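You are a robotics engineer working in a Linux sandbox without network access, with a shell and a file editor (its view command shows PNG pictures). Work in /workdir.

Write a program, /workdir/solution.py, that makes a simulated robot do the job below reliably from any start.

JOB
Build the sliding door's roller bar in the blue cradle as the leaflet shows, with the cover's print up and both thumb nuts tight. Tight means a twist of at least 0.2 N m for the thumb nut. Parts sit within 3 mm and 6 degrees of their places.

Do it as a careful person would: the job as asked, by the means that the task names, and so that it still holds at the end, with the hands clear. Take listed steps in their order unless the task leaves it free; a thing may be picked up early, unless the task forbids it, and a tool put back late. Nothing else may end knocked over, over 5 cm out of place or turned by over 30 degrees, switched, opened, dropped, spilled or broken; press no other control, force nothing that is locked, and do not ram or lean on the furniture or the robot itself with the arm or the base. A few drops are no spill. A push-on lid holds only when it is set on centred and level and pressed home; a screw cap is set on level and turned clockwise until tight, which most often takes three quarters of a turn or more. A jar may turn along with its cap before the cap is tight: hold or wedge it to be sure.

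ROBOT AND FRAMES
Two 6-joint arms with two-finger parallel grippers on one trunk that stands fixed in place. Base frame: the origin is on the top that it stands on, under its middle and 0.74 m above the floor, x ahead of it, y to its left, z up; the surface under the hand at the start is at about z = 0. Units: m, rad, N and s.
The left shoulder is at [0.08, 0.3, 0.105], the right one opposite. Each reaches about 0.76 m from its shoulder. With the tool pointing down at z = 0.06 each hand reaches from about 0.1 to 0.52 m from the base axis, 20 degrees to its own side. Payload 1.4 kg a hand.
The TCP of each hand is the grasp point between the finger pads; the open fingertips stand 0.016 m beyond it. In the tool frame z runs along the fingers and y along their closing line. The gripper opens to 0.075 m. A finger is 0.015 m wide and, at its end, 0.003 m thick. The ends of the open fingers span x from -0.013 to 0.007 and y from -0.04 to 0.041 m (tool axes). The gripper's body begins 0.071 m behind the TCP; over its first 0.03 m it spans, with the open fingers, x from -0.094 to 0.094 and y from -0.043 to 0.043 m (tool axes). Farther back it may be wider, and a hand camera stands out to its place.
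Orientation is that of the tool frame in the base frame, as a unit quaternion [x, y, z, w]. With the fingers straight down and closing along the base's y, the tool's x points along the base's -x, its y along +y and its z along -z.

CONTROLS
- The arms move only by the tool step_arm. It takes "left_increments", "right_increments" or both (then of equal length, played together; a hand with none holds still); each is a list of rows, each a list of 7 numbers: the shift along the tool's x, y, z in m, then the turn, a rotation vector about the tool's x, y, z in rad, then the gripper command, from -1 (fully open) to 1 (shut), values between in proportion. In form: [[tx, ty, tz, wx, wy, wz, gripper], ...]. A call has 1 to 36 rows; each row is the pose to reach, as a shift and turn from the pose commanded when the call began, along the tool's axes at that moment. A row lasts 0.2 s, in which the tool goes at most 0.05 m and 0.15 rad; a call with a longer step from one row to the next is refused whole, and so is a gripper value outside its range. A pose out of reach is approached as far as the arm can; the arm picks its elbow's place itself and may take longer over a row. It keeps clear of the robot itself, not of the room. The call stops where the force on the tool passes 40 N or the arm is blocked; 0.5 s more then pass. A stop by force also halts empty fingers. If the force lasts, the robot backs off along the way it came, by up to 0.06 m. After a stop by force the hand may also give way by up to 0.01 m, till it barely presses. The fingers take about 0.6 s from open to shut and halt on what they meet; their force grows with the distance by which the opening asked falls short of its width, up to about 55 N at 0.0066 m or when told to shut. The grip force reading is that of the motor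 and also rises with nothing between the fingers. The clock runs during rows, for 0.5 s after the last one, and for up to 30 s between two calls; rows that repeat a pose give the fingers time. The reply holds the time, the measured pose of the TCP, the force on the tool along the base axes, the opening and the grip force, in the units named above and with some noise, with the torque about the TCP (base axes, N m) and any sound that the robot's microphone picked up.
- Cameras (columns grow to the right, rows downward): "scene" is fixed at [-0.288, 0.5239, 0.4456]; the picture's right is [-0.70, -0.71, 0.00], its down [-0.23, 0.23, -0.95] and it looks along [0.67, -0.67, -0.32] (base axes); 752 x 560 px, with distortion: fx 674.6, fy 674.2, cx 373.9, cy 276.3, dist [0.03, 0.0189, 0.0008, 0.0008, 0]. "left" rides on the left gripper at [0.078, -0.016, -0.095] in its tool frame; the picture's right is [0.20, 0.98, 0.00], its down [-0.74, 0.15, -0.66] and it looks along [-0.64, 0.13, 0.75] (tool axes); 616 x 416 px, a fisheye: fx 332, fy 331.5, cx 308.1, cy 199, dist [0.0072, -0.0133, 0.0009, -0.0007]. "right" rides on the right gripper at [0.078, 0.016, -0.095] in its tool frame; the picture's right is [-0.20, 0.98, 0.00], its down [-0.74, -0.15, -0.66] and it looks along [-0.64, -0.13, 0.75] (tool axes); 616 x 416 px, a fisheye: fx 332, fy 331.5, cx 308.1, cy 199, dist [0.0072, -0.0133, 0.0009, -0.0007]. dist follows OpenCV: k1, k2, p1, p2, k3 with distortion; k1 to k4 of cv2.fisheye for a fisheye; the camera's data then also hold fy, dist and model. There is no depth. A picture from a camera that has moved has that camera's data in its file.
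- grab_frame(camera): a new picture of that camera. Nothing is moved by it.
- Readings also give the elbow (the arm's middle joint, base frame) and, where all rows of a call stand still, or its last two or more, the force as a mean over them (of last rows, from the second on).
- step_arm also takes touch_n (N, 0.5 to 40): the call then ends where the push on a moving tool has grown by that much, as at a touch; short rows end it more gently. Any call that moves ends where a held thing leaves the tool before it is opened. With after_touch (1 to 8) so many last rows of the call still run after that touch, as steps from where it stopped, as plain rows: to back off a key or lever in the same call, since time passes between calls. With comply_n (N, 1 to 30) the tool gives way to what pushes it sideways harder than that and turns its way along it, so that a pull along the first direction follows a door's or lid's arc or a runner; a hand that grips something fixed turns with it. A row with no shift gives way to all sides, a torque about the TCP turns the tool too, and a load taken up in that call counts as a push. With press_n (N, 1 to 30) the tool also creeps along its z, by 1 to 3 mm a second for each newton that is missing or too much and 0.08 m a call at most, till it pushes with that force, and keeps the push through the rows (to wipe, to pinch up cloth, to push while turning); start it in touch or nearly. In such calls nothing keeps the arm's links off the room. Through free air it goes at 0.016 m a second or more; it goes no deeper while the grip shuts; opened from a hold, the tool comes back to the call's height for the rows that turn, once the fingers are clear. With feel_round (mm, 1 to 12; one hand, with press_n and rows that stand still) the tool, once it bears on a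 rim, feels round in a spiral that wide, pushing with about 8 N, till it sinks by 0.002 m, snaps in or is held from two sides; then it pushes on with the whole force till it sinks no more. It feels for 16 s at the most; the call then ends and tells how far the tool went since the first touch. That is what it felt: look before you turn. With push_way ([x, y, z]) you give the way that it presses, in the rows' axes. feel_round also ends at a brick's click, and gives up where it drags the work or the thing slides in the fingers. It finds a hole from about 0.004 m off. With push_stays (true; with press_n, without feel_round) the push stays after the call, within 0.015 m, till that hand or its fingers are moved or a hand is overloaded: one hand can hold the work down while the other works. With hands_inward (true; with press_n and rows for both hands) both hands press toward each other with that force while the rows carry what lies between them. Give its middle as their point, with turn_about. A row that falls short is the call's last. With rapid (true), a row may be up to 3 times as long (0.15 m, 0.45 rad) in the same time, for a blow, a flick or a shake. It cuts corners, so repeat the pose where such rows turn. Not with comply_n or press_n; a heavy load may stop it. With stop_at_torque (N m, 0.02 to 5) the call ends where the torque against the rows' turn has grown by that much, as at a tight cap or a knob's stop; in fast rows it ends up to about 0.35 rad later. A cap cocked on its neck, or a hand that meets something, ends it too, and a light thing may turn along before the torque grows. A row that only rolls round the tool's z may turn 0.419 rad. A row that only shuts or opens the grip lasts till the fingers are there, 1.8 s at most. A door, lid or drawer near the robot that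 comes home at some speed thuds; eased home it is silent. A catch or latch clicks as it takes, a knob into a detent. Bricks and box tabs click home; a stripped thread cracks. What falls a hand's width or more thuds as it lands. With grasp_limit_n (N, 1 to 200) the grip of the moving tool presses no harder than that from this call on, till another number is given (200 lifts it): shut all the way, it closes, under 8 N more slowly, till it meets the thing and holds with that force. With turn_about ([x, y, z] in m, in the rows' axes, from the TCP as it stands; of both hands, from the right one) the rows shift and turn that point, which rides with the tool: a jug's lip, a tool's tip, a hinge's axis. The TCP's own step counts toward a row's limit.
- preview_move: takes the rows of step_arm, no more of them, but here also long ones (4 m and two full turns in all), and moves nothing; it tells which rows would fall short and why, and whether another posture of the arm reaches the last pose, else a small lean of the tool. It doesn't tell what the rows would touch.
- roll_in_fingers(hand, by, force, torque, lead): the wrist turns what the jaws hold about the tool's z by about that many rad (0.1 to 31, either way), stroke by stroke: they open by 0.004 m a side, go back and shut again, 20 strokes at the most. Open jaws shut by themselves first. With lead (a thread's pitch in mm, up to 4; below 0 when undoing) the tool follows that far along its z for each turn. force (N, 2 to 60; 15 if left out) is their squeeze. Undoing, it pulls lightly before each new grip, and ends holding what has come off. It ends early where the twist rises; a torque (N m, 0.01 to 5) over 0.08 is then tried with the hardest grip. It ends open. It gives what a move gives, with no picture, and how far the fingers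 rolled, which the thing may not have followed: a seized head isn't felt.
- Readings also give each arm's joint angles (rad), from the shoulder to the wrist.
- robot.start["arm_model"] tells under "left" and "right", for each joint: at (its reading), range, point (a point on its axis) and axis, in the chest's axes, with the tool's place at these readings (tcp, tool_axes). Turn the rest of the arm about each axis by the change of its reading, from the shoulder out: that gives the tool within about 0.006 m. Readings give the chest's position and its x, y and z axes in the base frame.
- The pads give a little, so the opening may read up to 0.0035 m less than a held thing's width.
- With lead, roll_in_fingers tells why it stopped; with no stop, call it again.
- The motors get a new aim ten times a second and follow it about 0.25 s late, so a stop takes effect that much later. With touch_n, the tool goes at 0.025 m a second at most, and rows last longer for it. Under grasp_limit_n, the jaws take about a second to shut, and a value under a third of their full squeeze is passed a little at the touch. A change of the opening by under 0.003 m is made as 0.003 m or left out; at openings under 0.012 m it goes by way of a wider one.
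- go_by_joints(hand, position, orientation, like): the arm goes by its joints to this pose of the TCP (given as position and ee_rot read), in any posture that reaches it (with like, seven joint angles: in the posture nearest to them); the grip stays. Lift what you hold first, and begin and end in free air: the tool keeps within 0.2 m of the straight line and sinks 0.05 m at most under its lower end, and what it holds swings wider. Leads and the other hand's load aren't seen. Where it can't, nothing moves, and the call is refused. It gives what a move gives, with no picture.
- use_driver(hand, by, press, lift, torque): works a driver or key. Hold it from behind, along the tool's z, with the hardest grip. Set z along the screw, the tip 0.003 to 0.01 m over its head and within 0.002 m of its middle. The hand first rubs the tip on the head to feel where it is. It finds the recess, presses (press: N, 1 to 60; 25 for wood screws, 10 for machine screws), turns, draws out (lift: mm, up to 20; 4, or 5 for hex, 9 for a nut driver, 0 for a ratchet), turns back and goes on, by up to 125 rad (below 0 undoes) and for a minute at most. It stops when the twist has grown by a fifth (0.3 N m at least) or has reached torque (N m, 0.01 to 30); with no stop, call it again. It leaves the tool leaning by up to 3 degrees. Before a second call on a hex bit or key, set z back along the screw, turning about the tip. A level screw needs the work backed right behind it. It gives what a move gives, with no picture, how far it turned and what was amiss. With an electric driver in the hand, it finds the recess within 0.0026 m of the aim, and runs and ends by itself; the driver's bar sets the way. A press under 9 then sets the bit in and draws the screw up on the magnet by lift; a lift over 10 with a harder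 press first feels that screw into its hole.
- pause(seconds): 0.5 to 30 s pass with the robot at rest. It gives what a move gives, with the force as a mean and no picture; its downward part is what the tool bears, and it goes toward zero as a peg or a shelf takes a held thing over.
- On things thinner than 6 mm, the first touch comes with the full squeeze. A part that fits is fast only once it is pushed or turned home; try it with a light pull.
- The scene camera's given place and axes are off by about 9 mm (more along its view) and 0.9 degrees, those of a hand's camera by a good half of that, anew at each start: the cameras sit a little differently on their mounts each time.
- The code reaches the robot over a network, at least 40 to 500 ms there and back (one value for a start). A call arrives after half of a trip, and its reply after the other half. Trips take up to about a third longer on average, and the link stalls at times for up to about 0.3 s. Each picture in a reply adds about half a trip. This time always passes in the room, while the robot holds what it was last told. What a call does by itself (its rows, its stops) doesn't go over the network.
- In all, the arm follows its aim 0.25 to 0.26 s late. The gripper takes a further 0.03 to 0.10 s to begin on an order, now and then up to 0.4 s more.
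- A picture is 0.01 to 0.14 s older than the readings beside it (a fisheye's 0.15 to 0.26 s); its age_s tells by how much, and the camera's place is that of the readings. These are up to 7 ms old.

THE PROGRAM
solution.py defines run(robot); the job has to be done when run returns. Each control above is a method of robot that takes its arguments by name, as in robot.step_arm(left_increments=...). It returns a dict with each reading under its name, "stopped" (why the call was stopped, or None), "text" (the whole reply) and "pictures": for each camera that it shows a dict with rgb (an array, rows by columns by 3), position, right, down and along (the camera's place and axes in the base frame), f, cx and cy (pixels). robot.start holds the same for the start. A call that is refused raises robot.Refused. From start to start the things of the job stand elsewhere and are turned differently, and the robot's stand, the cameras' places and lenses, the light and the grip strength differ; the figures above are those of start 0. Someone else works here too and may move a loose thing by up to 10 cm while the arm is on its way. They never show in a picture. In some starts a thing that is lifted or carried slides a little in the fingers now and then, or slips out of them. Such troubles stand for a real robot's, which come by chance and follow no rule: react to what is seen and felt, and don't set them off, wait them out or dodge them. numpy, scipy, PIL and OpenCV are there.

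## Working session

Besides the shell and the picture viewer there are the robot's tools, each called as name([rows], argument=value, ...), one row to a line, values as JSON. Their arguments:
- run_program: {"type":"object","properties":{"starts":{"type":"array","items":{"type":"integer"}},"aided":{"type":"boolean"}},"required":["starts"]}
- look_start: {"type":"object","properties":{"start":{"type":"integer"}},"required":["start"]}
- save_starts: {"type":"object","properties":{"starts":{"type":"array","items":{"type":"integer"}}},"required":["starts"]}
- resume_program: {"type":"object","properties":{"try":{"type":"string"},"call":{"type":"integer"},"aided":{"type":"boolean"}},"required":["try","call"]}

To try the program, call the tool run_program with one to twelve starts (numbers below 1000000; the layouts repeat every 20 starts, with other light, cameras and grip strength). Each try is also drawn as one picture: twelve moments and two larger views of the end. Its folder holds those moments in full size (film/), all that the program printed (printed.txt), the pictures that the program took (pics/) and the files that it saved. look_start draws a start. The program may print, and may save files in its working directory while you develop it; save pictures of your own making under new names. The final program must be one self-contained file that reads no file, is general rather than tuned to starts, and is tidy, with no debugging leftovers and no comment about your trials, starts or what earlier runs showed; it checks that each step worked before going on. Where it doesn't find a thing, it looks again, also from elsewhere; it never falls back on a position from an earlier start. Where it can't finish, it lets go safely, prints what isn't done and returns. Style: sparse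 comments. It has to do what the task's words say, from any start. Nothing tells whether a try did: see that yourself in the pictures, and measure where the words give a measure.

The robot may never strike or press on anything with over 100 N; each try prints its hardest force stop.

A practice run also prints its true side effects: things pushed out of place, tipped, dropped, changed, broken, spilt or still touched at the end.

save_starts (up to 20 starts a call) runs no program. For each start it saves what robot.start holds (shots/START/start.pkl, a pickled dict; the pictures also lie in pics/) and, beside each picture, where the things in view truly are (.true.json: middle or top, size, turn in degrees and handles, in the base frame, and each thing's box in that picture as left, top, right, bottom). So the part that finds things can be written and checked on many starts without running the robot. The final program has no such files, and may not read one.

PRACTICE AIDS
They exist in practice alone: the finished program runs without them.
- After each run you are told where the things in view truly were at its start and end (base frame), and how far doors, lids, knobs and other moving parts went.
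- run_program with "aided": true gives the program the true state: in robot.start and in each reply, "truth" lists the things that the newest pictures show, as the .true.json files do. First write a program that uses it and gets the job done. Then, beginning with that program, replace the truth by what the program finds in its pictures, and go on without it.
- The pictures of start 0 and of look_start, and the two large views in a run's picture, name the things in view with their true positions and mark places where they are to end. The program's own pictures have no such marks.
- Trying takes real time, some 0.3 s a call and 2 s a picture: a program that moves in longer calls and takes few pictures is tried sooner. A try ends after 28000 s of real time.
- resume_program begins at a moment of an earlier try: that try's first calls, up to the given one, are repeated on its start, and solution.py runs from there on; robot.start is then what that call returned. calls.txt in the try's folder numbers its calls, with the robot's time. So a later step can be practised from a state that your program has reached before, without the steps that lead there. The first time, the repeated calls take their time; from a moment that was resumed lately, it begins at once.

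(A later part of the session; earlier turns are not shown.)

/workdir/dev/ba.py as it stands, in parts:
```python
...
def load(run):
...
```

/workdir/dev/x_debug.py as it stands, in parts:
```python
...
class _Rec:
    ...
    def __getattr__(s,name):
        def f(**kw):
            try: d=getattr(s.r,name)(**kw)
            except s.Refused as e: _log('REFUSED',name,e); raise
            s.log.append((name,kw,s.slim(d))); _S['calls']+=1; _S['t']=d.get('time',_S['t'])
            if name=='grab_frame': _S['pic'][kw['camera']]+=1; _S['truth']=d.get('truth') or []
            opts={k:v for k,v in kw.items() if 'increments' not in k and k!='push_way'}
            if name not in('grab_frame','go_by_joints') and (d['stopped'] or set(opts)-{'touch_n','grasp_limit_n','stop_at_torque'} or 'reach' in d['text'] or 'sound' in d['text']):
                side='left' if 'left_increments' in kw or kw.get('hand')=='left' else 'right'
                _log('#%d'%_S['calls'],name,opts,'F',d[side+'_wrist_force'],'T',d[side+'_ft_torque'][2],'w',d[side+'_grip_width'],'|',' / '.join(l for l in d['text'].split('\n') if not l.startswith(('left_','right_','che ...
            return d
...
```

run_program(starts=[102,105,108,110,111,112,113,114,116,119], aided=true)

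```text
start 102: the program ran to its end; ended at 1495 s after 570 calls; force stops 0; side effects: none; picture: runs/031_start102/film.png
truly, at the start (base frame, m): axle plate middle [0.334, 0.41, 0.018], turned 45.0 degrees; flanged bush middle [0.602, 0.297, 0.008], turned 13.0 degrees; grooved wheel middle [0.384, -0.418, 0.006], turned -29.0 degrees; flanged bush middle [0.073, 0.455, 0.008], turned -72.0 degrees; grooved wheel middle [0.402, -0.253, 0.006], turned -40.0 degrees; flanged bush middle [0.429, 0.08, 0.008], turned 8.0 degrees; grooved wheel middle [0.229, -0.049, 0.006], turned -75.0 degrees; flanged bush middle [0.486, 0.093, 0.008], turned -50.0 degrees; grooved wheel middle [0.172, -0.326, 0.006], turned 76.0 degrees; spacer sleeve middle [0.066, 0.122, 0.008], turned 34.0 degrees; end buffer middle [0.079, 0.056, 0.008], turned -135.0 degrees; spacer sleeve middle [0.19, 0.243, 0.008], turned 95.0 degrees; end buffer middle [0.298, 0.442, 0.008], turned -135.0 degrees; track guide middle [0.379, -0.172, 0.008], turned 13.0 degrees; cover plate middle [0.485, -0.15, 0.016], turned -87.0 degrees; thumb nut middle [0.307, -0.291, 0.007], turned 13.0 degrees
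truly, at the end (base frame, m): axle plate middle [0.33, 0.05, 0.042], turned -90.0 degrees; flanged bush middle [0.319, 0.005, 0.036], turned -36.0 degrees; grooved wheel middle [0.321, 0.095, 0.036], turned 46.0 degrees; grooved wheel middle [0.319, 0.005, 0.036], turned -42.0 degrees; grooved wheel middle [0.321, 0.155, 0.036], turned -31.0 degrees; grooved wheel middle [0.319, -0.055, 0.036], turned 105.0 degrees; end buffer middle [0.329, -0.093, 0.036], turned 89.0 degrees; track guide middle [0.321, 0.05, 0.036], turned -90.0 degrees; cover plate middle [0.329, 0.049, 0.046], turned -90.0 degrees; thumb nut middle [0.343, 0.124, 0.055], turned -46.0 degrees; thumb nut middle [0.341, -0.026, 0.055], turned 24.0 degrees; plate rest middle [0.454, 0.242, 0.007], turned -91.0 degrees; plate rest middle [0.485, -0.15, 0.007], turned -87.0 degrees
The roller bar is built and both nuts are tight.
calls 570 pics 135 sim 1495 cpu 45

start 105: the program ran to its end; ended at 1559 s after 608 calls; force stops 0; side effects: none; picture: runs/031_start105/film.png
truly, at the start (base frame, m): axle plate middle [0.412, 0.184, 0.022], turned 145.0 degrees; flanged bush middle [0.451, -0.049, 0.008], turned 9.0 degrees; grooved wheel middle [0.3, -0.354, 0.006], turned -118.0 degrees; flanged bush middle [0.191, -0.03, 0.008], turned 165.0 degrees; grooved wheel middle [0.15, -0.107, 0.006], turned 79.0 degrees; flanged bush middle [0.392, 0.395, 0.008], turned 166.0 degrees; grooved wheel middle [0.241, -0.206, 0.006], turned -94.0 degrees; flanged bush middle [0.142, 0.184, 0.008], turned 122.0 degrees; grooved wheel middle [0.265, -0.434, 0.006], turned -158.0 degrees; spacer sleeve middle [0.204, 0.058, 0.008], turned 120.0 degrees; end buffer middle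 [0.095, 0.134, 0.008], turned -91.0 degrees; spacer sleeve middle [0.166, 0.34, 0.008], turned -40.0 degrees; end buffer middle [0.215, 0.151, 0.008], turned 159.0 degrees; track guide middle [0.251, -0.092, 0.008], turned 149.0 degrees; cover plate middle [0.48, -0.232, 0.016], turned -102.0 degrees; thumb nut middle [0.392, -0.256, 0.007], turned 34.0 degrees
truly, at the end (base frame, m): axle plate middle [0.33, -0.05, 0.042], turned -90.0 degrees; flanged bush middle [0.319, -0.095, 0.036], turned -5.0 degrees; grooved wheel middle [0.32, -0.005, 0.036], turned -57.0 degrees; grooved wheel middle [0.321, 0.055, 0.036], turned 140.0 degrees; grooved wheel middle [0.319, -0.095, 0.036], turned -93.0 degrees; grooved wheel middle [0.319, -0.155, 0.036], turned -97.0 degrees; end buffer middle [0.329, -0.192, 0.036], turned -90.0 degrees; spacer sleeve middle [0.341, -0.125, 0.036], turned 141.0 degrees; track guide middle [0.321, -0.051, 0.036], turned -90.0 degrees; cover plate middle [0.329, -0.05, 0.046], turned -91.0 degrees; thumb nut middle [0.343, 0.024, 0.055], turned 32.0 degrees; thumb nut middle [0.341, -0.126, 0.055], turned 55.0 degrees; plate rest middle [0.48, -0.232, 0.007], turned -102.0 degrees; plate rest middle [0.46, 0.15, 0.007], turned -90.0 degrees
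The roller bar is built and both nuts are tight.
calls 608 pics 144 sim 1559 cpu 52

start 108: the program ran to its end; ended at 1688 s after 666 calls; force stops 0; side effects: none; picture: runs/031_start108/film.png
truly, at the start (base frame, m): axle plate middle [0.256, -0.111, 0.023], turned 102.0 degrees; flanged bush middle [0.352, 0.151, 0.008], turned -47.0 degrees; grooved wheel middle [0.275, -0.479, 0.006], turned 93.0 degrees; flanged bush middle [0.101, 0.025, 0.008], turned -108.0 degrees; grooved wheel middle [0.206, -0.365, 0.006], turned -42.0 degrees; flanged bush middle [0.502, 0.108, 0.008], turned 171.0 degrees; grooved wheel middle [0.233, -0.28, 0.006], turned -169.0 degrees; flanged bush middle [0.124, 0.069, 0.008], turned 149.0 degrees; grooved wheel middle [0.369, -0.681, 0.006], turned 71.0 degrees; spacer sleeve middle [0.115, 0.169, 0.008], turned 171.0 degrees; end buffer middle [0.396, 0.002, 0.008], turned -178.0 degrees; spacer sleeve middle [0.202, 0.102, 0.008], turned -160.0 degrees; end buffer middle [0.407, 0.191, 0.008], turned 114.0 degrees; track guide middle [0.182, -0.606, 0.008], turned -105.0 degrees; cover plate middle [0.442, -0.329, 0.016], turned -95.0 degrees; thumb nut middle [0.175, -0.42, 0.007], turned 11.0 degrees
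truly, at the end (base frame, m): axle plate middle [0.331, -0.249, 0.042], turned -90.0 degrees; grooved wheel middle [0.321, -0.205, 0.036], turned 154.0 degrees; grooved wheel middle [0.32, -0.294, 0.036], turned 19.0 degrees; grooved wheel middle [0.321, -0.144, 0.036], turned -138.0 degrees; grooved wheel middle [0.32, -0.354, 0.036], turned 102.0 degrees; end buffer middle [0.331, -0.108, 0.036], turned -89.0 degrees; end buffer middle [0.33, -0.391, 0.036], turned -90.0 degrees; track guide middle [0.322, -0.249, 0.036], turned -90.0 degrees; cover plate middle [0.33, -0.249, 0.046], turned -90.0 degrees; thumb nut middle [0.342, -0.324, 0.055], turned 26.0 degrees; thumb nut middle [0.343, -0.174, 0.055], turned 50.0 degrees; plate rest middle [0.442, -0.329, 0.007], turned -95.0 degrees
The roller bar is built and both nuts are tight.
calls 666 pics 180 sim 1688 cpu 83

start 110: the program ran to its end; ended at 1517 s after 575 calls; force stops 0; side effects: none; picture: runs/031_start110/film.png
truly, at the start (base frame, m): axle plate middle [0.347, 0.535, 0.029], turned -118.0 degrees; flanged bush middle [0.148, 0.284, 0.008], turned 55.0 degrees; grooved wheel middle [0.141, -0.166, 0.006], turned -39.0 degrees; flanged bush middle [0.163, 0.18, 0.008], turned 4.0 degrees; grooved wheel middle [0.185, -0.298, 0.006], turned -77.0 degrees; flanged bush middle [0.167, 0.121, 0.008], turned -39.0 degrees; grooved wheel middle [0.325, -0.215, 0.006], turned -34.0 degrees; flanged bush middle [0.26, 0.392, 0.008], turned 47.0 degrees; grooved wheel middle [0.225, -0.12, 0.006], turned -133.0 degrees; spacer sleeve middle [0.209, 0.153, 0.008], turned -91.0 degrees; end buffer middle [0.253, 0.535, 0.008], turned -104.0 degrees; spacer sleeve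 middle [0.21, 0.394, 0.008], turned -80.0 degrees; end buffer middle [0.383, 0.597, 0.008], turned -121.0 degrees; track guide middle [0.244, 0.253, 0.008], turned 151.0 degrees; cover plate middle [0.46, -0.081, 0.016], turned -93.0 degrees; thumb nut middle [0.101, 0.013, 0.007], turned -140.0 degrees
truly, at the end (base frame, m): axle plate middle [0.33, 0.15, 0.042], turned -90.0 degrees; grooved wheel middle [0.32, 0.194, 0.036], turned 21.0 degrees; grooved wheel middle [0.319, 0.045, 0.036], turned 119.0 degrees; grooved wheel middle [0.319, 0.105, 0.036], turned 10.0 degrees; grooved wheel middle [0.321, 0.254, 0.036], turned -89.0 degrees; end buffer middle [0.331, 0.291, 0.036], turned -90.0 degrees; track guide middle [0.321, 0.15, 0.036], turned -90.0 degrees; cover plate middle [0.329, 0.15, 0.046], turned -90.0 degrees; thumb nut middle [0.342, 0.074, 0.055], turned 172.0 degrees; plate rest middle [0.451, 0.395, 0.007], turned -89.0 degrees; plate rest middle [0.46, -0.081, 0.007], turned -93.0 degrees
The roller bar is built and both nuts are tight.
calls 575 pics 142 sim 1517 cpu 54

start 111: the program ran to its end; ended at 1599 s after 611 calls; force stops 0; side effects: none; picture: runs/031_start111/film.png
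truly, at the start (base frame, m): axle plate middle [0.468, 0.136, 0.032], turned 66.0 degrees; flanged bush middle [0.258, 0.223, 0.008], turned -104.0 degrees; grooved wheel middle [0.207, -0.206, 0.006], turned 150.0 degrees; flanged bush middle [0.151, -0.055, 0.008], turned 161.0 degrees; flanged bush middle [0.229, -0.076, 0.008], turned 62.0 degrees; grooved wheel middle [0.131, -0.209, 0.006], turned 57.0 degrees; flanged bush middle [0.453, 0.248, 0.008], turned -6.0 degrees; grooved wheel middle [0.21, -0.285, 0.006], turned -67.0 degrees; spacer sleeve middle [0.189, -0.082, 0.008], turned -135.0 degrees; end buffer middle [0.52, -0.045, 0.008], turned -75.0 degrees; spacer sleeve middle [0.238, 0.015, 0.008], turned 84.0 degrees; end buffer middle [0.256, 0.078, 0.008], turned -86.0 degrees; track guide middle [0.24, -0.131, 0.008], turned -37.0 degrees; cover plate middle [0.481, -0.246, 0.016], turned -103.0 degrees; thumb nut middle [0.368, -0.388, 0.007], turned -156.0 degrees; thumb nut middle [0.296, -0.439, 0.007], turned -26.0 degrees
truly, at the end (base frame, m): axle plate middle [0.33, -0.15, 0.042], turned -90.0 degrees; grooved wheel middle [0.321, -0.046, 0.036], turned 165.0 degrees; flanged bush middle [0.32, -0.105, 0.036], turned 131.0 degrees; grooved wheel middle [0.319, -0.256, 0.036], turned -119.0 degrees; flanged bush middle [0.321, -0.045, 0.036], turned 76.0 degrees; grooved wheel middle [0.319, -0.196, 0.036], turned -4.0 degrees; flanged bush middle [0.319, -0.255, 0.036], turned -110.0 degrees; grooved wheel middle [0.32, -0.105, 0.036], turned -7.0 degrees; spacer sleeve middle [0.342, -0.075, 0.036], turned 150.0 degrees; end buffer middle [0.329, -0.292, 0.036], turned -90.0 degrees; spacer sleeve middle [0.341, -0.226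, 0.036], turned 69.0 degrees; end buffer middle [0.331, -0.008, 0.036], turned -91.0 degrees; track guide middle [0.321, -0.151, 0.036], turned -90.0 degrees; cover plate middle [0.329, -0.15, 0.046], turned -91.0 degrees; thumb nut middle [0.343, -0.075, 0.055], turned -137.0 degrees; thumb nut middle [0.342, -0.225, 0.055], turned -37.0 degrees
The roller bar is built and both nuts are tight.
calls 611 pics 150 sim 1599 cpu 67

start 112: the program ran to its end; ended at 1518 s after 600 calls; force stops 0; side effects: none; picture: runs/031_start112/film.png
truly, at the start (base frame, m): axle plate middle [0.233, 0.106, 0.024], turned 31.0 degrees; flanged bush middle [0.271, 0.377, 0.008], turned -49.0 degrees; grooved wheel middle [0.251, -0.142, 0.006], turned 129.0 degrees; flanged bush middle [0.183, 0.537, 0.008], turned 93.0 degrees; grooved wheel middle [0.352, -0.077, 0.006], turned -168.0 degrees; flanged bush middle [0.271, 0.534, 0.008], turned 170.0 degrees; grooved wheel middle [0.388, 0.007, 0.006], turned -152.0 degrees; flanged bush middle [0.129, 0.32, 0.008], turned -174.0 degrees; grooved wheel middle [0.177, -0.042, 0.006], turned -180.0 degrees; spacer sleeve middle [0.364, 0.515, 0.008], turned -1.0 degrees; end buffer middle [0.395, 0.455, 0.008], turned -166.0 degrees; end buffer middle [0.239, 0.294, 0.008], turned 70.0 degrees; track guide middle [0.392, -0.236, 0.008], turned -167.0 degrees; cover plate middle [0.46, -0.05, 0.016], turned -90.0 degrees; thumb nut middle [0.19, -0.148, 0.007], turned 82.0 degrees; thumb nut middle [0.288, -0.068, 0.007], turned 100.0 degrees
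truly, at the end (base frame, m): axle plate middle [0.33, 0.15, 0.042], turned -90.0 degrees; grooved wheel middle [0.32, 0.105, 0.036], turned 159.0 degrees; grooved wheel middle [0.32, 0.195, 0.036], turned -138.0 degrees; grooved wheel middle [0.32, 0.045, 0.036], turned 178.0 degrees; flanged bush middle [0.32, 0.045, 0.036], turned 69.0 degrees; grooved wheel middle [0.321, 0.255, 0.036], turned -134.0 degrees; end buffer middle [0.331, 0.291, 0.036], turned 90.0 degrees; end buffer middle [0.33, 0.008, 0.036], turned -89.0 degrees; cover plate middle [0.329, 0.15, 0.046], turned -90.0 degrees; thumb nut middle [0.342, 0.074, 0.055], turned 116.0 degrees; thumb nut middle [0.342, 0.224, 0.055], turned 121.0 degrees; plate rest middle [0.46, 0.35, 0.007], turned -90.0 degrees
The roller bar is built and both nuts are tight.
calls 600 pics 150 sim 1518 cpu 59

start 113: the program ran to its end; ended at 1495 s after 586 calls; force stops 0; side effects: none; picture: runs/031_start113/film.png
truly, at the start (base frame, m): axle plate middle [0.212, 0.171, 0.018], turned -103.0 degrees; flanged bush middle [0.422, 0.24, 0.008], turned -121.0 degrees; grooved wheel middle [0.351, -0.462, 0.006], turned 106.0 degrees; flanged bush middle [0.256, -0.158, 0.008], turned -80.0 degrees; grooved wheel middle [0.16, -0.306, 0.006], turned 55.0 degrees; flanged bush middle [0.185, -0.14, 0.008], turned -155.0 degrees; grooved wheel middle [0.311, -0.544, 0.006], turned 64.0 degrees; flanged bush middle [0.429, -0.061, 0.008], turned -95.0 degrees; grooved wheel middle [0.236, -0.253, 0.006], turned -115.0 degrees; spacer sleeve middle [0.417, 0.401, 0.008], turned 11.0 degrees; end buffer middle [0.206, -0.084, 0.008], turned 10.0 degrees; spacer sleeve middle [0.341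, 0.156, 0.008], turned -156.0 degrees; end buffer middle [0.23, 0.077, 0.008], turned 161.0 degrees; track guide middle [0.507, -0.095, 0.008], turned 165.0 degrees; cover plate middle [0.426, -0.29, 0.016], turned -87.0 degrees; thumb nut middle [0.23, -0.319, 0.007], turned -26.0 degrees
truly, at the end (base frame, m): axle plate middle [0.33, -0.1, 0.042], turned -90.0 degrees; grooved wheel middle [0.32, -0.056, 0.036], turned -180.0 degrees; flanged bush middle [0.321, 0.004, 0.036], turned -38.0 degrees; grooved wheel middle [0.319, -0.206, 0.036], turned 69.0 degrees; flanged bush middle [0.32, -0.056, 0.036], turned -157.0 degrees; grooved wheel middle [0.319, -0.146, 0.036], turned 138.0 degrees; flanged bush middle [0.319, -0.145, 0.036], turned -173.0 degrees; grooved wheel middle [0.32, 0.004, 0.036], turned -87.0 degrees; spacer sleeve middle [0.341, -0.175, 0.036], turned -140.0 degrees; end buffer middle [0.332, 0.041, 0.036], turned 90.0 degrees; spacer sleeve middle [0.342, -0.026, 0.036], turned -173.0 degrees; end buffer middle [0.328, -0.243, 0.036], turned -91.0 degrees; track guide middle [0.321, -0.1, 0.036], turned -90.0 degrees; cover plate middle [0.33, -0.1, 0.046], turned -91.0 degrees; thumb nut middle [0.343, -0.026, 0.055], turned -30.0 degrees; thumb nut middle [0.341, -0.176, 0.055], turned 129.0 degrees
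The roller bar is built and both nuts are tight.
calls 586 pics 144 sim 1495 cpu 58

start 114: the program ran to its end; ended at 1582 s after 591 calls; force stops 0; side effects: none; picture: runs/031_start114/film.png
truly, at the start (base frame, m): axle plate middle [0.17, -0.033, 0.028], turned 75.0 degrees; flanged bush middle [0.448, 0.399, 0.008], turned 179.0 degrees; grooved wheel middle [0.151, -0.076, 0.006], turned 73.0 degrees; flanged bush middle [0.219, 0.198, 0.008], turned 70.0 degrees; grooved wheel middle [0.373, -0.263, 0.006], turned 119.0 degrees; grooved wheel middle [0.158, -0.184, 0.006], turned 116.0 degrees; flanged bush middle [0.213, 0.389, 0.008], turned -159.0 degrees; grooved wheel middle [0.239, -0.402, 0.006], turned -34.0 degrees; spacer sleeve middle [0.447, 0.288, 0.008], turned -79.0 degrees; end buffer middle [0.339, 0.212, 0.008], turned -93.0 degrees; spacer sleeve middle [0.546, 0.169, 0.008], turned 81.0 degrees; end buffer middle [0.23, 0.294, 0.008], turned 159.0 degrees; track guide middle [0.478, -0.001, 0.008], turned -155.0 degrees; cover plate middle [0.46, -0.25, 0.016], turned -90.0 degrees; thumb nut middle [0.297, -0.314, 0.007], turned -157.0 degrees; thumb nut middle [0.361, -0.354, 0.007], turned 136.0 degrees
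truly, at the end (base frame, m): axle plate middle [0.33, -0.05, 0.042], turned -90.0 degrees; grooved wheel middle [0.318, -0.155, 0.036], turned 14.0 degrees; grooved wheel middle [0.32, -0.005, 0.036], turned 164.0 degrees; flanged bush middle [0.319, -0.095, 0.036], turned 69.0 degrees; grooved wheel middle [0.319, -0.095, 0.036], turned 56.0 degrees; grooved wheel middle [0.321, 0.056, 0.036], turned 27.0 degrees; end buffer middle [0.332, 0.092, 0.036], turned -91.0 degrees; spacer sleeve middle [0.341, -0.125, 0.036], turned 50.0 degrees; end buffer middle [0.329, -0.192, 0.036], turned 90.0 degrees; track guide middle [0.321, -0.049, 0.036], turned -90.0 degrees; cover plate middle [0.329, -0.049, 0.046], turned -91.0 degrees; thumb nut middle [0.343, 0.025, 0.055], turned 156.0 degrees; plate rest middle [0.461, -0.25, 0.007], turned -90.0 degrees; plate rest middle [0.46, 0.15, 0.007], turned -90.0 degrees
The roller bar is built and both nuts are tight.
calls 591 pics 145 sim 1582 cpu 51

start 116: the program ran to its end; ended at 1645 s after 607 calls; force stops 0; side effects: none; picture: runs/031_start116/film.png
truly, at the start (base frame, m): axle plate middle [0.39, 0.328, 0.019], turned 165.0 degrees; flanged bush middle [0.288, 0.081, 0.008], turned -142.0 degrees; grooved wheel middle [0.196, -0.209, 0.006], turned -37.0 degrees; flanged bush middle [0.481, -0.101, 0.008], turned 61.0 degrees; grooved wheel middle [0.192, -0.34, 0.006], turned -126.0 degrees; flanged bush middle [0.265, 0.328, 0.008], turned 64.0 degrees; grooved wheel middle [0.327, -0.366, 0.006], turned -9.0 degrees; flanged bush middle [0.348, 0.188, 0.008], turned 117.0 degrees; grooved wheel middle [0.313, -0.492, 0.006], turned -59.0 degrees; spacer sleeve middle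 [0.184, 0.01, 0.008], turned 76.0 degrees; end buffer middle [0.162, -0.062, 0.008], turned 100.0 degrees; spacer sleeve middle [0.106, 0.14, 0.008], turned 46.0 degrees; end buffer middle [0.585, 0.119, 0.008], turned 110.0 degrees; track guide middle [0.227, -0.46, 0.008], turned 72.0 degrees; cover plate middle [0.464, -0.352, 0.016], turned -90.0 degrees; thumb nut middle [0.396, -0.325, 0.007], turned 14.0 degrees
truly, at the end (base frame, m): axle plate middle [0.33, -0.15, 0.042], turned -90.0 degrees; grooved wheel middle [0.32, -0.045, 0.036], turned -22.0 degrees; flanged bush middle [0.321, -0.105, 0.036], turned 77.0 degrees; grooved wheel middle [0.319, -0.255, 0.036], turned -35.0 degrees; grooved wheel middle [0.32, -0.195, 0.036], turned 81.0 degrees; flanged bush middle [0.32, -0.045, 0.036], turned 74.0 degrees; grooved wheel middle [0.32, -0.106, 0.036], turned 1.0 degrees; end buffer middle [0.331, -0.009, 0.036], turned 90.0 degrees; end buffer middle [0.329, -0.292, 0.036], turned 90.0 degrees; track guide middle [0.321, -0.15, 0.036], turned -91.0 degrees; cover plate middle [0.33, -0.15, 0.046], turned -91.0 degrees; thumb nut middle [0.342, -0.075, 0.055], turned 27.0 degrees; thumb nut middle [0.342, -0.225, 0.055], turned 13.0 degrees; plate rest middle [0.464, -0.352, 0.007], turned -90.0 degrees
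The roller bar is built and both nuts are tight.
calls 607 pics 144 sim 1645 cpu 57

start 119: the program ran to its end; ended at 1490 s after 586 calls; force stops 0; side effects: none; picture: runs/031_start119/film.png
truly, at the start (base frame, m): axle plate middle [0.301, 0.104, 0.028], turned -57.0 degrees; flanged bush middle [0.307, -0.172, 0.008], turned -6.0 degrees; grooved wheel middle [0.45, -0.068, 0.006], turned 147.0 degrees; flanged bush middle [0.105, 0.075, 0.008], turned -139.0 degrees; grooved wheel middle [0.57, -0.49, 0.006], turned -25.0 degrees; flanged bush middle [0.195, -0.191, 0.008], turned -31.0 degrees; grooved wheel middle [0.31, -0.353, 0.006], turned 108.0 degrees; flanged bush middle [0.241, -0.318, 0.008], turned 143.0 degrees; grooved wheel middle [0.726, -0.406, 0.006], turned 131.0 degrees; end buffer middle [0.185, -0.063, 0.008], turned -18.0 degrees; spacer sleeve middle [0.054, -0.083, 0.008], turned -121.0 degrees; end buffer middle [0.131, 0.133, 0.008], turned 8.0 degrees; track guide middle [0.356, -0.23, 0.008], turned -130.0 degrees; cover plate middle [0.643, -0.205, 0.016], turned -45.0 degrees; thumb nut middle [0.5, -0.153, 0.007], turned 72.0 degrees; thumb nut middle [0.467, -0.385, 0.007], turned 74.0 degrees
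truly, at the end (base frame, m): axle plate middle [0.41, -0.156, 0.042], turned -45.0 degrees; flanged bush middle [0.329, -0.088, 0.036], turned -43.0 degrees; grooved wheel middle [0.371, -0.13, 0.036], turned 148.0 degrees; flanged bush middle [0.435, -0.195, 0.036], turned 148.0 degrees; grooved wheel middle [0.435, -0.194, 0.036], turned 7.0 degrees; flanged bush middle [0.372, -0.13, 0.036], turned 30.0 degrees; grooved wheel middle [0.329, -0.088, 0.036], turned 124.0 degrees; flanged bush middle [0.476, -0.237, 0.036], turned -141.0 degrees; grooved wheel middle [0.476, -0.238, 0.036], turned 147.0 degrees; spacer sleeve middle [0.366, -0.094, 0.036], turned -138.0 degrees; end buffer middle [0.31, -0.054, 0.036], turned -46.0 degrees; spacer sleeve middle [0.471, -0.201, 0.036], turned -167.0 degrees; end buffer middle [0.509, -0.257, 0.036], turned -46.0 degrees; track guide middle [0.403, -0.162, 0.036], turned -46.0 degrees; cover plate middle [0.411, -0.156, 0.046], turned -46.0 degrees; thumb nut middle [0.471, -0.201, 0.055], turned 56.0 degrees
The roller bar is built and both nuts are tight.
calls 586 pics 152 sim 1490 cpu 56
```

```bash
cd /workdir
mkdir -p bak && cp -r src bak/src_031; cat dev/nut2.py | head -40; OMP_NUM_THREADS=1 python3 dev/nut2.py runs/031* 2>&1 | cut -c1-220
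```

```text
import sys,pickle,numpy as np
from scipy.spatial.transform import Rotation as R
for run in sys.argv[1:]:
    L=pickle.load(open(run+'/log.pkl','rb')); out=[]; last=None
    def nut(i,step,p):
        while 0<i<len(L) and L[i][0]!='grab_frame': i+=step
        if not 0<i<len(L): return np.nan
        n=[t for t in L[i][2].get('truth') or [] if 'nut' in t['name'] and np.hypot(*(np.array(t['centre'])-p)[:2])<0.03]
        return n[0]['yaw'] if n else np.nan
    for i,(n,k,d) in enumerate(L):
        if 'stop_at_torque' in k:
            s='left' if 'left_increments' in k else 'right'; p=np.array(d[s+'_position'])
            if last is not None and np.linalg.norm(p-last)>0.05: out.append('\n      ')
            last=p
            yaw=lambda d:np.degrees(np.arctan2(*R.from_quat(d[s+'_ee_rot']).as_matrix()[1::-1,0]))
            h=(yaw(L[i-1][2])-yaw(d)+20)%360-20; t=(nut(i,-1,p)-nut(i,1,p)+20)%360-20
            if d['stopped'] or k['stop_at_torque']>0.2 or abs(h-t)>15: out.append('%s%s h%.0f n%.0f T%.2f|'%('F' if k['stop_at_torque']>0.2 else 'l','!' if d['stopped'] else '',h,t,d[s+'_ft_torque'][2]))
    print(run[-2:],'   ',' '.join(out))
02     l! h127 n116 T-0.12| F h54 n32 T0.48| l! h11 n0 T-0.15| F! h13 n1 T0.03| 
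       l! h140 nnan T-0.19| F h53 nnan T0.59| l! h18 nnan T-0.08| F! h19 nnan T0.07|
05     l! h128 n111 T-0.23| F! h25 n16 T-0.11| F h54 n14 T0.44| l! h10 n0 T-0.11| 
       l! h116 nnan T-0.14| F h57 nnan T0.11| l! h4 nnan T-0.09| F! h3 nnan T0.06|
08     l! h126 n115 T-0.23| F! h29 n21 T-0.10| F! h2 n2 T-0.03| 
       l! h114 n111 T-0.18| F h53 n25 T0.63| l! h5 n0 T-0.16| F h54 n4 T0.42| l! h3 n0 T-0.13|
10     l! h123 n112 T-0.24| F! h24 n19 T0.03| F h55 n11 T0.28| l! h7 n0 T-0.06| 
       l! h116 n111 T-0.24| F! h26 n25 T0.00| F! h28 n3 T0.08|
11     l! h110 n111 T-0.14| F h52 n33 T0.70| l! h4 n0 T-0.20| F! h2 n0 T-0.02| 
       l! h112 n109 T-0.18| F h52 n38 T0.77| l! h16 n0 T-0.22| F! h16 nnan T0.07|
12     l! h112 n112 T-0.27| F! h10 n11 T0.01| F! h9 n5 T0.03| 
       l! h112 n104 T-0.16| F! h25 n25 T-0.07| F! h2 n0 T-0.10|
13     l! h114 n110 T-0.20| F! h43 n28 T-0.07| F! h12 n1 T0.07| 
       l! h114 nnan T-0.06| F! h39 nnan T0.05| F! h12 nnan T-0.02|
14     l! h108 nnan T-0.16| F! h36 nnan T0.05| F! h5 nnan T0.01| 
       l! h116 n117 T-0.21| F h53 n24 T0.61| l! h19 n-1 T-0.21| F! h22 n2 T0.07|
16     l! h126 n109 T-0.17| F! h34 n25 T0.05| F! h11 n4 T0.08| 
       l! h129 n112 T-0.23| F! h25 n16 T-0.06| F! h3 n2 T0.05|
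19     l! h110 nnan T-0.13| F h54 nnan T0.42| l! h12 nnan T-0.13| F! h15 nnan T0.00| 
       l! h14 n9 T-0.17| F! h35 n17 T0.03| F! h9 n2 T0.10|
```

```bash
cd /workdir && cat dev/odd.sh; dev/odd.sh runs/031* 2>&1 | cut -c1-200 | head -80
```

```text
#!/bin/bash
# odd.sh runs... : unusual events
for r in "$@"; do echo "== $r: $(grep -c '\] grasp' $r/log.txt) grasps $(grep -c '\] set_down' $r/log.txt) relays $(grep -c '\] rake' $r/log.txt) rakes $(grep -c '^ *down' $r/log.txt) downs $(grep -c '^ *pressed' $r/log.txt) pressed"
grep -n "False\|put_aside\|REFUSED\|leant\|blocked\|sound\|reach\|Trace\|None width\|slipped\|dropped" $r/log.txt | python3 -c "
import sys,re
for l in sys.stdin:
    l=re.sub(r' +',' ',l.rstrip())
    if 'refound' in l:
        v=[float(x) for x in re.findall(r'-?\d+\.?\d*',l.split('refound')[1])]
        if max(map(abs,v[:3]))<2 and max(map(abs,v[3:6]))<5 and v[6]>0.65: continue
    print('  ',l[:${W:-140}])
" | head -${N:-10}; done
== runs/031_start102: 17 grasps 0 relays 0 rakes 17 downs 1 pressed
== runs/031_start105: 18 grasps 1 relays 0 rakes 20 downs 0 pressed
== runs/031_start108: 20 grasps 2 relays 0 rakes 19 downs 0 pressed
   356: arrive R T[ 339 -245 80] -> False miss [ 0.4 -0.4 5.4 -0.5 -0.2 -0.3]
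   366: dropped
   367: -> False
== runs/031_start110: 17 grasps 0 relays 0 rakes 17 downs 0 pressed
== runs/031_start111: 20 grasps 3 relays 0 rakes 20 downs 0 pressed
   215: #229 step_arm {} F [1.0, 0.0, 1.3] T -0.04 w 0.0629 | right hand out of reach, approached as far as the arm can: row 22 (row 22: the ar
   216: arrive R T[ 133 -409 53] afar=True -> False miss [-0.8 -0.1 19.8 -0.2 0.9 -0.1]
== runs/031_start112: 19 grasps 1 relays 1 rakes 19 downs 0 pressed
   328: released [-1.2 -1. 1. -4.4 -0.8 -2.4] False
   329: -> False
== runs/031_start113: 19 grasps 2 relays 0 rakes 19 downs 0 pressed
== runs/031_start114: 18 grasps 1 relays 0 rakes 18 downs 0 pressed
== runs/031_start116: 21 grasps 4 relays 0 rakes 21 downs 0 pressed
== runs/031_start119: 18 grasps 1 relays 1 rakes 18 downs 0 pressed
```

```bash
cd /workdir && sed -n 340,395p runs/031_start108/log.txt | cut -c1-190; echo ......; sed -n 316,352p runs/031_start112/log.txt | cut -c1-190
```

```text
    refind  buffer[ 342 -388   28] arr  -> 0.857 
    released [-0.4  0.4 -0.3 -0.  -0.5  0. ] True
    -> True 
  -> buffer[ 342 -387   28] 
[774 #351] fit cover@[0 0]
  plan cover@[0 0] -> (4.98 cover[ 452 -323   14] R 5 T[ 452 -324   27] None) pitch 0 lean 0 width 46
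  arrive R T[ 452 -324   62] afar=True -> True miss [ 0.6  1.1  0.5 -0.3  0.2 -0.3]
  look R -> {cover:1.00 cradle:1.00 plate:0.97} #353 jump [ 0.1  0.5 -0.5 -0.2  0.1 -0.1]
  plan cover@[0 0] -> (6.99 cover[ 453 -323   14] R 33 T[ 453 -324   31] None) pitch 0 lean 0 width 46
  [779 #353] grasp (6.99 cover[ 453 -323   14] R 33 T[ 453 -324   31] None)
    arrive R T[ 453 -324   31] 0.018 -> True miss [0.2 0.8 0.5 0.1 0.  0.3]
    -> cover(held) width 45.1
  [788 #357] insert R cover@[0 0]
    arrive R T[ 339 -245   93] afar=True -> True miss [-1.8 -0.7 -5.   1.  -0.5  0. ]
    look R -> {cover:0.96 cradle:1.00} #359 jump [ 0.   0.2  0.1 -0.  -0.   0. ] slid [ 0.1  0.  -0.2 -0.   0.4 -0.2]
    #360 step_arm {} F [0.4, -0.2, 1.6] T 0.01 w 0.0 | stopped in row 7 (right hand): the held thing left the tool; the commanded pose is now the measured one
    arrive R T[ 339 -245   80] -> False miss [ 0.4 -0.4  5.4 -0.5 -0.2 -0.3]
    travel R [-0.87, -0.26, 1.99, 1.41, 1.57, 0.0] -> True 
    travel L [1.22, 0.43, 1.15, 1.07, 1.57, -0.0] -> True 
    look L -> {plate:0.61 cradle:0.91 wheel:0.43} #365 jump [-1.   0.2 -0.   0.  -0.2 -0.1] new ['nut[ 188 -421    0]']
    travel L [0.87, 0.43, 1.15, 1.07, 1.57, -0.0] -> True 
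    look L -> {buffer:0.23 wheel:0.39 plate:0.57} #367 jump [ 0.1 -0.1 -0.3  0.  -0.   0. ]
    travel R [0.17, -0.21, 1.96, 1.44, 1.57, 0.0] -> True 
    look R -> {plate:0.54 cradle:0.57 wheel:0.42} #369 jump [ 0.2  0.1  0.3 -0.   0.1 -0. ]
    travel R [-0.17, -0.21, 1.96, 1.44, 1.57, 0.0] -> True 
    look R -> {plate:0.58 cradle:0.32 wheel:0.41} #371 jump [-0.3  0.  -0.2 -0.  -0.1 -0. ]
    dropped
    -> False 
  travel R [-0.87, -0.26, 1.99, 1.41, 1.57, 0.0] -> True 
  travel L [0.87, 0.43, 1.15, 1.07, 1.57, -0.0] -> True 
  look L -> {buffer:0.31 wheel:0.43 plate:0.65} #374 jump [ 0.7  0.3  0.4 -0.1  0.2  0. ]
  travel L [1.22, 0.43, 1.15, 1.07, 1.57, -0.0] -> True 
  look L -> {plate:0.59 cradle:0.72 wheel:0.40} #376 jump [-0.1  0.6  0.4 -0.1  0.  -0.1]
  travel R [-0.3, -0.28, 2.05, 1.46, 1.55, -1.52] -> True 
  look R -> {nut:1.00 plate:0.58 wheel:0.70} #378 jump [ 0.2  0.2 -0.2 -0.   0.   0. ]
  travel R [-0.87, -0.26, 1.99, 1.41, 1.57, 0.0] -> True 
  travel L [0.52, 0.43, 1.15, 1.07, 1.57, -0.0] -> True 
  look L -> {plate:0.00 cradle:1.00 spacer:0.10} #381 jump [ 0.5 -0.7 -0.2  0.1  0.1  0. ]
  travel R [-0.87, -0.2, 1.73, 1.35, 1.57, 0.0] -> True 
  look R -> {} #383 jump [ 0.3  0.   0.1 -0.   0.1  0.1]
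  travel R [-0.87, -0.26, 1.99, 1.41, 1.57, 0.0] -> True 
  travel L [1.69, -0.28, 2.05, 1.46, 1.59, 1.52] -> True 
  look L -> {cradle:1.00 plate:0.96} #386 jump [-0.2 -0.  -0.   0.  -0.1  0. ]
  travel R [-0.17, 0.2, 1.26, 1.29, 1.57, 0.0] -> True 
  look R -> {} #388 jump [ 0.1  0.1  0.1 -0.   0.   0. ]
  travel R [0.52, -0.2, 1.73, 1.35, 1.57, 0.0] -> True 
  look R -> {plate:0.58 cradle:0.58 wheel:0.40} #390 jump [ 0.1  0.3 -0.3 -0.1 -0.  -0. ]
  travel L [-0.26, -0.26, 1.99, 1.41, 1.57, -0.0] -> True 
  travel R [1.69, -0.28, 2.05, 1.46, 1.59, 1.52] -> True 
  look R -> {} #393 jump [-0.3  0.2  0.2 -0.  -0.1 -0. ]
  travel L [0.52, -0.2, 1.73, 1.35, 1.57, -0.0] -> True 
  look L -> {plate:0.68 cradle:0.89} #395 jump [ 0.3 -0.   0.2  0.   0.1 -0. ]
  travel R [-0.17, 0.43, 1.15, 1.07, 1.57, 0.0] -> True 
  look R -> {} #398 jump [-0. -0.  0.  0. -0. -0.]
  travel R [-1.22, 0.43, 1.15, 1.07, 1.57, 0.0] -> True 
  look R -> {} #400 jump [-0. -0.  0.  0. -0. -0.]
......
  [724 #320] insert L buffer@[142   0]
    arrive L T[322   6  76] afar=True -> True miss [-1.8 -1.4  1.  -0.1  0.2  0.2]
    look L -> {buffer:0.92 wheel:1.00 plate:1.00} #323 jump [-0.2  0.4  0.  -0.  -0.1 -0.1] slid [-0.   0.  -0.1 -0.1  0.1 -0.2]
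    arrive L T[322   6  63] -> True miss [-1.4  0.1  1.4 -0.2 -0.3 -0.2]
    look L -> {buffer:0.92 wheel:1.00 bush:0.56} #325 jump [ 0.4  0.2  0.  -0.   0.1  0. ] slid [ 0.1  0.  -0.1 -0.1  0.  -0.1]
    arrive L T[322   6  63] -> True miss [-0.1  0.6 -0.8  0.1  0.1 -0.3]
    look L -> {buffer:0.92 wheel:1.00 bush:0.78} #327 jump [-0.2  0.1 -0.1 -0.  -0.   0.1] slid [-0.   0.   0.  -0.   0.1 -0. ]
    hover [-0.4 -0.  13.2 -0.   0.1  0.3]
    down [-0.1 -0.8 -0.1  0.1 -0.   0.1]
    look L -> {buffer:0.85 wheel:1.00 bush:0.80} #330 jump [ 0.6  0.2  0.1  0.   0.1 -0.1] slid [ 0.1  0.  -0.2 -0.  -0.2 -0. ]
    look L -> {buffer:0.67 wheel:1.00 bush:1.00} #334 jump [-0.8 -0.1 -0.1 -0.1 -0.1  0.1]
    refind  buffer[321   7  28] arr  -> 0.739 
    released [-1.2 -1.   1.  -4.4 -0.8 -2.4] False
    -> False 
  plan buffer@[142   0] -> (1.73 buffer[321   7  29] L 6 T[322   9  50] None) pitch 11 lean -4 width 38
  arrive L T[322   9  85] afar=True -> True miss [ 0.4  0.3  2.4 -0.4  0.1  0.2]
  look L -> {buffer:0.71 wheel:0.97 bush:1.00} #336 jump [ 0.2  0.   0.1  0.1 -0.  -0.1]
  plan buffer@[142   0] -> (1.68 buffer[321   8  29] L 6 T[322   9  50] None) pitch 10 lean -4 width 38
  [758 #336] grasp (1.68 buffer[321   8  29] L 6 T[322   9  50] None)
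    arrive L T[322   9  50] 0.018 -> True miss [ 0.7  0.2  0.4  0.1 -0.3  0.1]
    -> buffer(held) width 37.8
  [767 #340] insert L buffer@[142   0]
    arrive L T[322   8  76] afar=True -> True miss [-0.3 -0.8 -1.2 -0.3 -0.   0.1]
    look L -> {buffer:0.69 wheel:1.00 bush:0.62} #342 jump [ 0.3 -0.   0.1  0.   0.1 -0. ] slid [-0.4  0.1  0.4 -0.6  0.4  0.8]
    refind  buffer(held)   -> 1 
    arrive L T[322   9  64] -> True miss [ 0.4  0.6  0.1 -0.1 -0.1  0.1]
    look L -> {buffer:0.94 wheel:1.00 cradle:1.00} #344 jump [ 0.  0.  0. -0.  0. -0.] slid [-0.1  0.1  0.1 -0.4 -0.1 -0.3]
    hover [-0.5  0.5 14.   0.5 -0.1  0.3]
    down [-0.9 -0.7  0.1 -0.1  0.2  0. ]
    look L -> {buffer:0.85 wheel:0.95 bush:0.62} #347 jump [ 0.   0.3 -0.1 -0.  -0.1 -0. ] slid [ 0.   0.  -0.  -0.2 -0.  -0.1]
    look L -> {buffer:0.89 wheel:1.00 bush:0.75} #351 jump [-0.3 -0.8  0.   0.1  0.   0.2]
    released [-0.2 -0.4 -0.2  0.  -0.4  1. ] True
    -> True 
  -> buffer[321   7  28] 
[785 #351] fit cover@[0 0]
  plan cover@[0 0] -> (7.84 cover[452 -51  14] R 22 T[452 -55  28] None) pitch 25 lean 0 width 46
  travel L [-0.87, -0.26, 1.99, 1.41, 1.57, 0.0] -> True 
```

```bash
cd /workdir && python3 - <<'E'
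import pickle,glob,re,collections
c=collections.Counter()
for f in sorted(glob.glob('runs/03[01]_*/log.pkl')):
    for n,k,d in pickle.load(open(f,'rb')):
        for l in (d.get('text') or '').split('\n'):
            if not l.startswith(('left_','right_','chest','time')): c[re.sub(r'-?\d+\.?\d*','#',l)[:150]]+=1
for k,v in c.most_common(30): print(v,k)
E
```

```text
4545 right joints allow a turn about the tool's z of: [#, #]
2855 left joints allow a turn about the tool's z of: [#, #]
2835 taken
39 stopped in row # (right hand): the torque grew by the amount asked; the commanded pose is now the measured one
21 stopped in row # (right hand): the force on the tool changed by as much as was asked; the commanded pose now lies on the row's line, as far along as t
21 stopped in row # (left hand): the torque grew by the amount asked; the commanded pose is now the measured one
14 stopped in row # (left hand): the force on the tool changed by as much as was asked; the commanded pose now lies on the row's line, as far along as th
1 heard: thud
1 stopped in row # (right hand): the held thing left the tool; the commanded pose is now the measured one
1 right hand out of reach, approached as far as the arm can: row # (row #: the arm would meet the robot's body; short by # m and # rad)
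```

```bash
cd /workdir && sed -i "s/'sound' in d/'heard' in d/" dev/x_debug.py && sed -i 's/sound/heard/' dev/odd.sh && python3 - <<'E'
import pickle,glob,re,collections
for f in sorted(glob.glob('runs/0*/log.pkl')):
    try: L=pickle.load(open(f,'rb'))
    except Exception as e: continue
    h=[]
    for i,e in enumerate(L):
        try: t=e[2].get('text') or ''
        except Exception: continue
        h+=['%d:%s'%(i,l[7:]) for l in t.split('\n') if l.startswith('heard')]
    if h: print(f[5:-8],h)
E
sed -n 396,450p runs/031_start108/log.txt | grep -v travel | cut -c1-170
```

```text
030_start90 ['280:thud']
  look L -> {plate:0.59 cradle:0.91} #403 jump [-0.1  0.3 -0.  -0.1 -0.   0.1]
  look R -> {nut:1.00 buffer:0.19 wheel:0.42} #405 jump [-0.6 -0.   0.   0.  -0.1 -0.1]
  look L -> {} #407 jump [-0.1 -0.1 -0.   0.  -0.  -0. ]
  look R -> {} #409 jump [ 0.5 -0.  -0.  -0.   0.1  0. ]
  look L -> {} #412 jump [ 0.1 -0.2 -0.1  0.   0.1 -0. ]
  look R -> {buffer:0.19 plate:0.57 wheel:0.04} #414 jump [ 0.1  0.  -0.1 -0.   0.   0.1]
  look R -> {} #417 jump [ 0.   0.   0.1  0.   0.  -0.1]
  look R -> {} #419 jump [ 0.  0.  0.  0.  0. -0.]
  look R -> {nut:1.00 cradle:0.63 plate:0.92} #421 jump [ 0.7 -0.1  0.1 -0.   0.2  0.1]
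  look L -> {} #423 jump [-0. -0. -0.  0. -0. -0.]
  look R -> {cradle:0.52 plate:0.53} #425 jump [-0.2 -0.1 -0.   0.  -0.1  0.1]
  plan cover@[0 0] -> (4.87 cover[ 339 -247   44] R 19 T[ 339 -246   57] None) pitch 0 lean -2 width 46
  arrive R T[ 339 -246   92] afar=True -> True miss [ 1.6  1.8  2.   0.4 -0.9 -0.5]
  look R -> {cover:1.00 cradle:1.00 guide:0.83} #428 jump [ 0.6  0.1  0.1 -0.   0.1  0.1]
  plan cover@[0 0] -> (4.55 cover[ 339 -247   44] R 19 T[ 338 -246   57] None) pitch 0 lean -2 width 46
  [984 #428] grasp (4.55 cover[ 339 -247   44] R 19 T[ 338 -246   57] None)
    arrive R T[ 338 -246   57] 0.018 -> True miss [ 0.2  0.1  0.5  0.2 -0.   0.3]
    -> cover(held) width 45.4
  [993 #432] insert R cover@[0 0]
    arrive R T[ 339 -245   89] afar=True -> True miss [-0.3  0.4 -2.7 -0.7 -0.2  0.2]
    look R -> {cover:1.00 cradle:1.00 guide:1.00} #434 jump [-0.   0.2  0.1 -0.1 -0.  -0. ] slid [-0.   0.  -0.4  0.   0.1 -0.1]
    arrive R T[ 339 -245   76] -> True miss [-0.9  0.8  0.3 -0.1 -0.4 -0.3]
    look R -> {cover:0.98 cradle:1.00 guide:0.70} #436 jump [ 0.1 -0.2 -0.1  0.1  0.   0. ] slid [ 0.1  0.  -0.1 -0.   0.   0. ]
    arrive R T[ 339 -245   76] -> True miss [-0.3 -0.3 -0.5  0.1  0.3  0.1]
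    look R -> {cover:1.00 cradle:1.00 guide:0.80} #438 jump [-0.   0.1  0.  -0.  -0.   0. ] slid [ 0.  0. -0. -0. -0. -0.]
    hover [ 0.3 -0.4 18.5  0.  -0.3 -0.1]
    down [ 0.3 -0.8  0.4 -0.2 -0.1 -0.1]
    look R -> {cover:0.99 cradle:1.00 guide:0.88} #441 jump [-0.3 -0.1 -0.3  0.   0.  -0.2] slid [ 0.1 -0.   0.1  0.   0.  -0. ]
    look R -> {cover:1.00 cradle:1.00 guide:1.00} #445 jump [-0.4 -0.1 -0.   0.  -0.1 -0. ]
    released [-0.1 -0.3  0.3 -0.   0.   0.1] True
    -> True 
  -> cover[ 339 -245   44] 
[1013 #445] fit nut@[-75  12]
  plan nut@[-75  12] -> (1.7 nut[ 377 -610    0] R 6 T[ 376 -609   21] None) pitch 10 lean 0 width 26
  arrive R T[ 376 -609   56] afar=True -> True miss [-0.6 -2.1  6.6  0.4 -1.2  0.1]
  look R -> {nut:1.00} #449 jump [ 0.3 -0.7  0.3  0.1  0.1  0.1]
  plan nut@[-75  12] -> (1.56 nut[ 377 -610    0] R 6 T[ 376 -609   21] None) pitch 10 lean 0 width 26
  [1023 #449] grasp (1.56 nut[ 377 -610    0] R 6 T[ 376 -609   21] None)
    arrive R T[ 376 -609   21] 0.018 -> True miss [-0.1 -1.3  3.6  0.1 -0.   0.2]
    arrive R T[ 376 -609   21] 0.018 -> True miss [ 1.1 -0.2  0.3  0.1 -0.2 -0.1]
```

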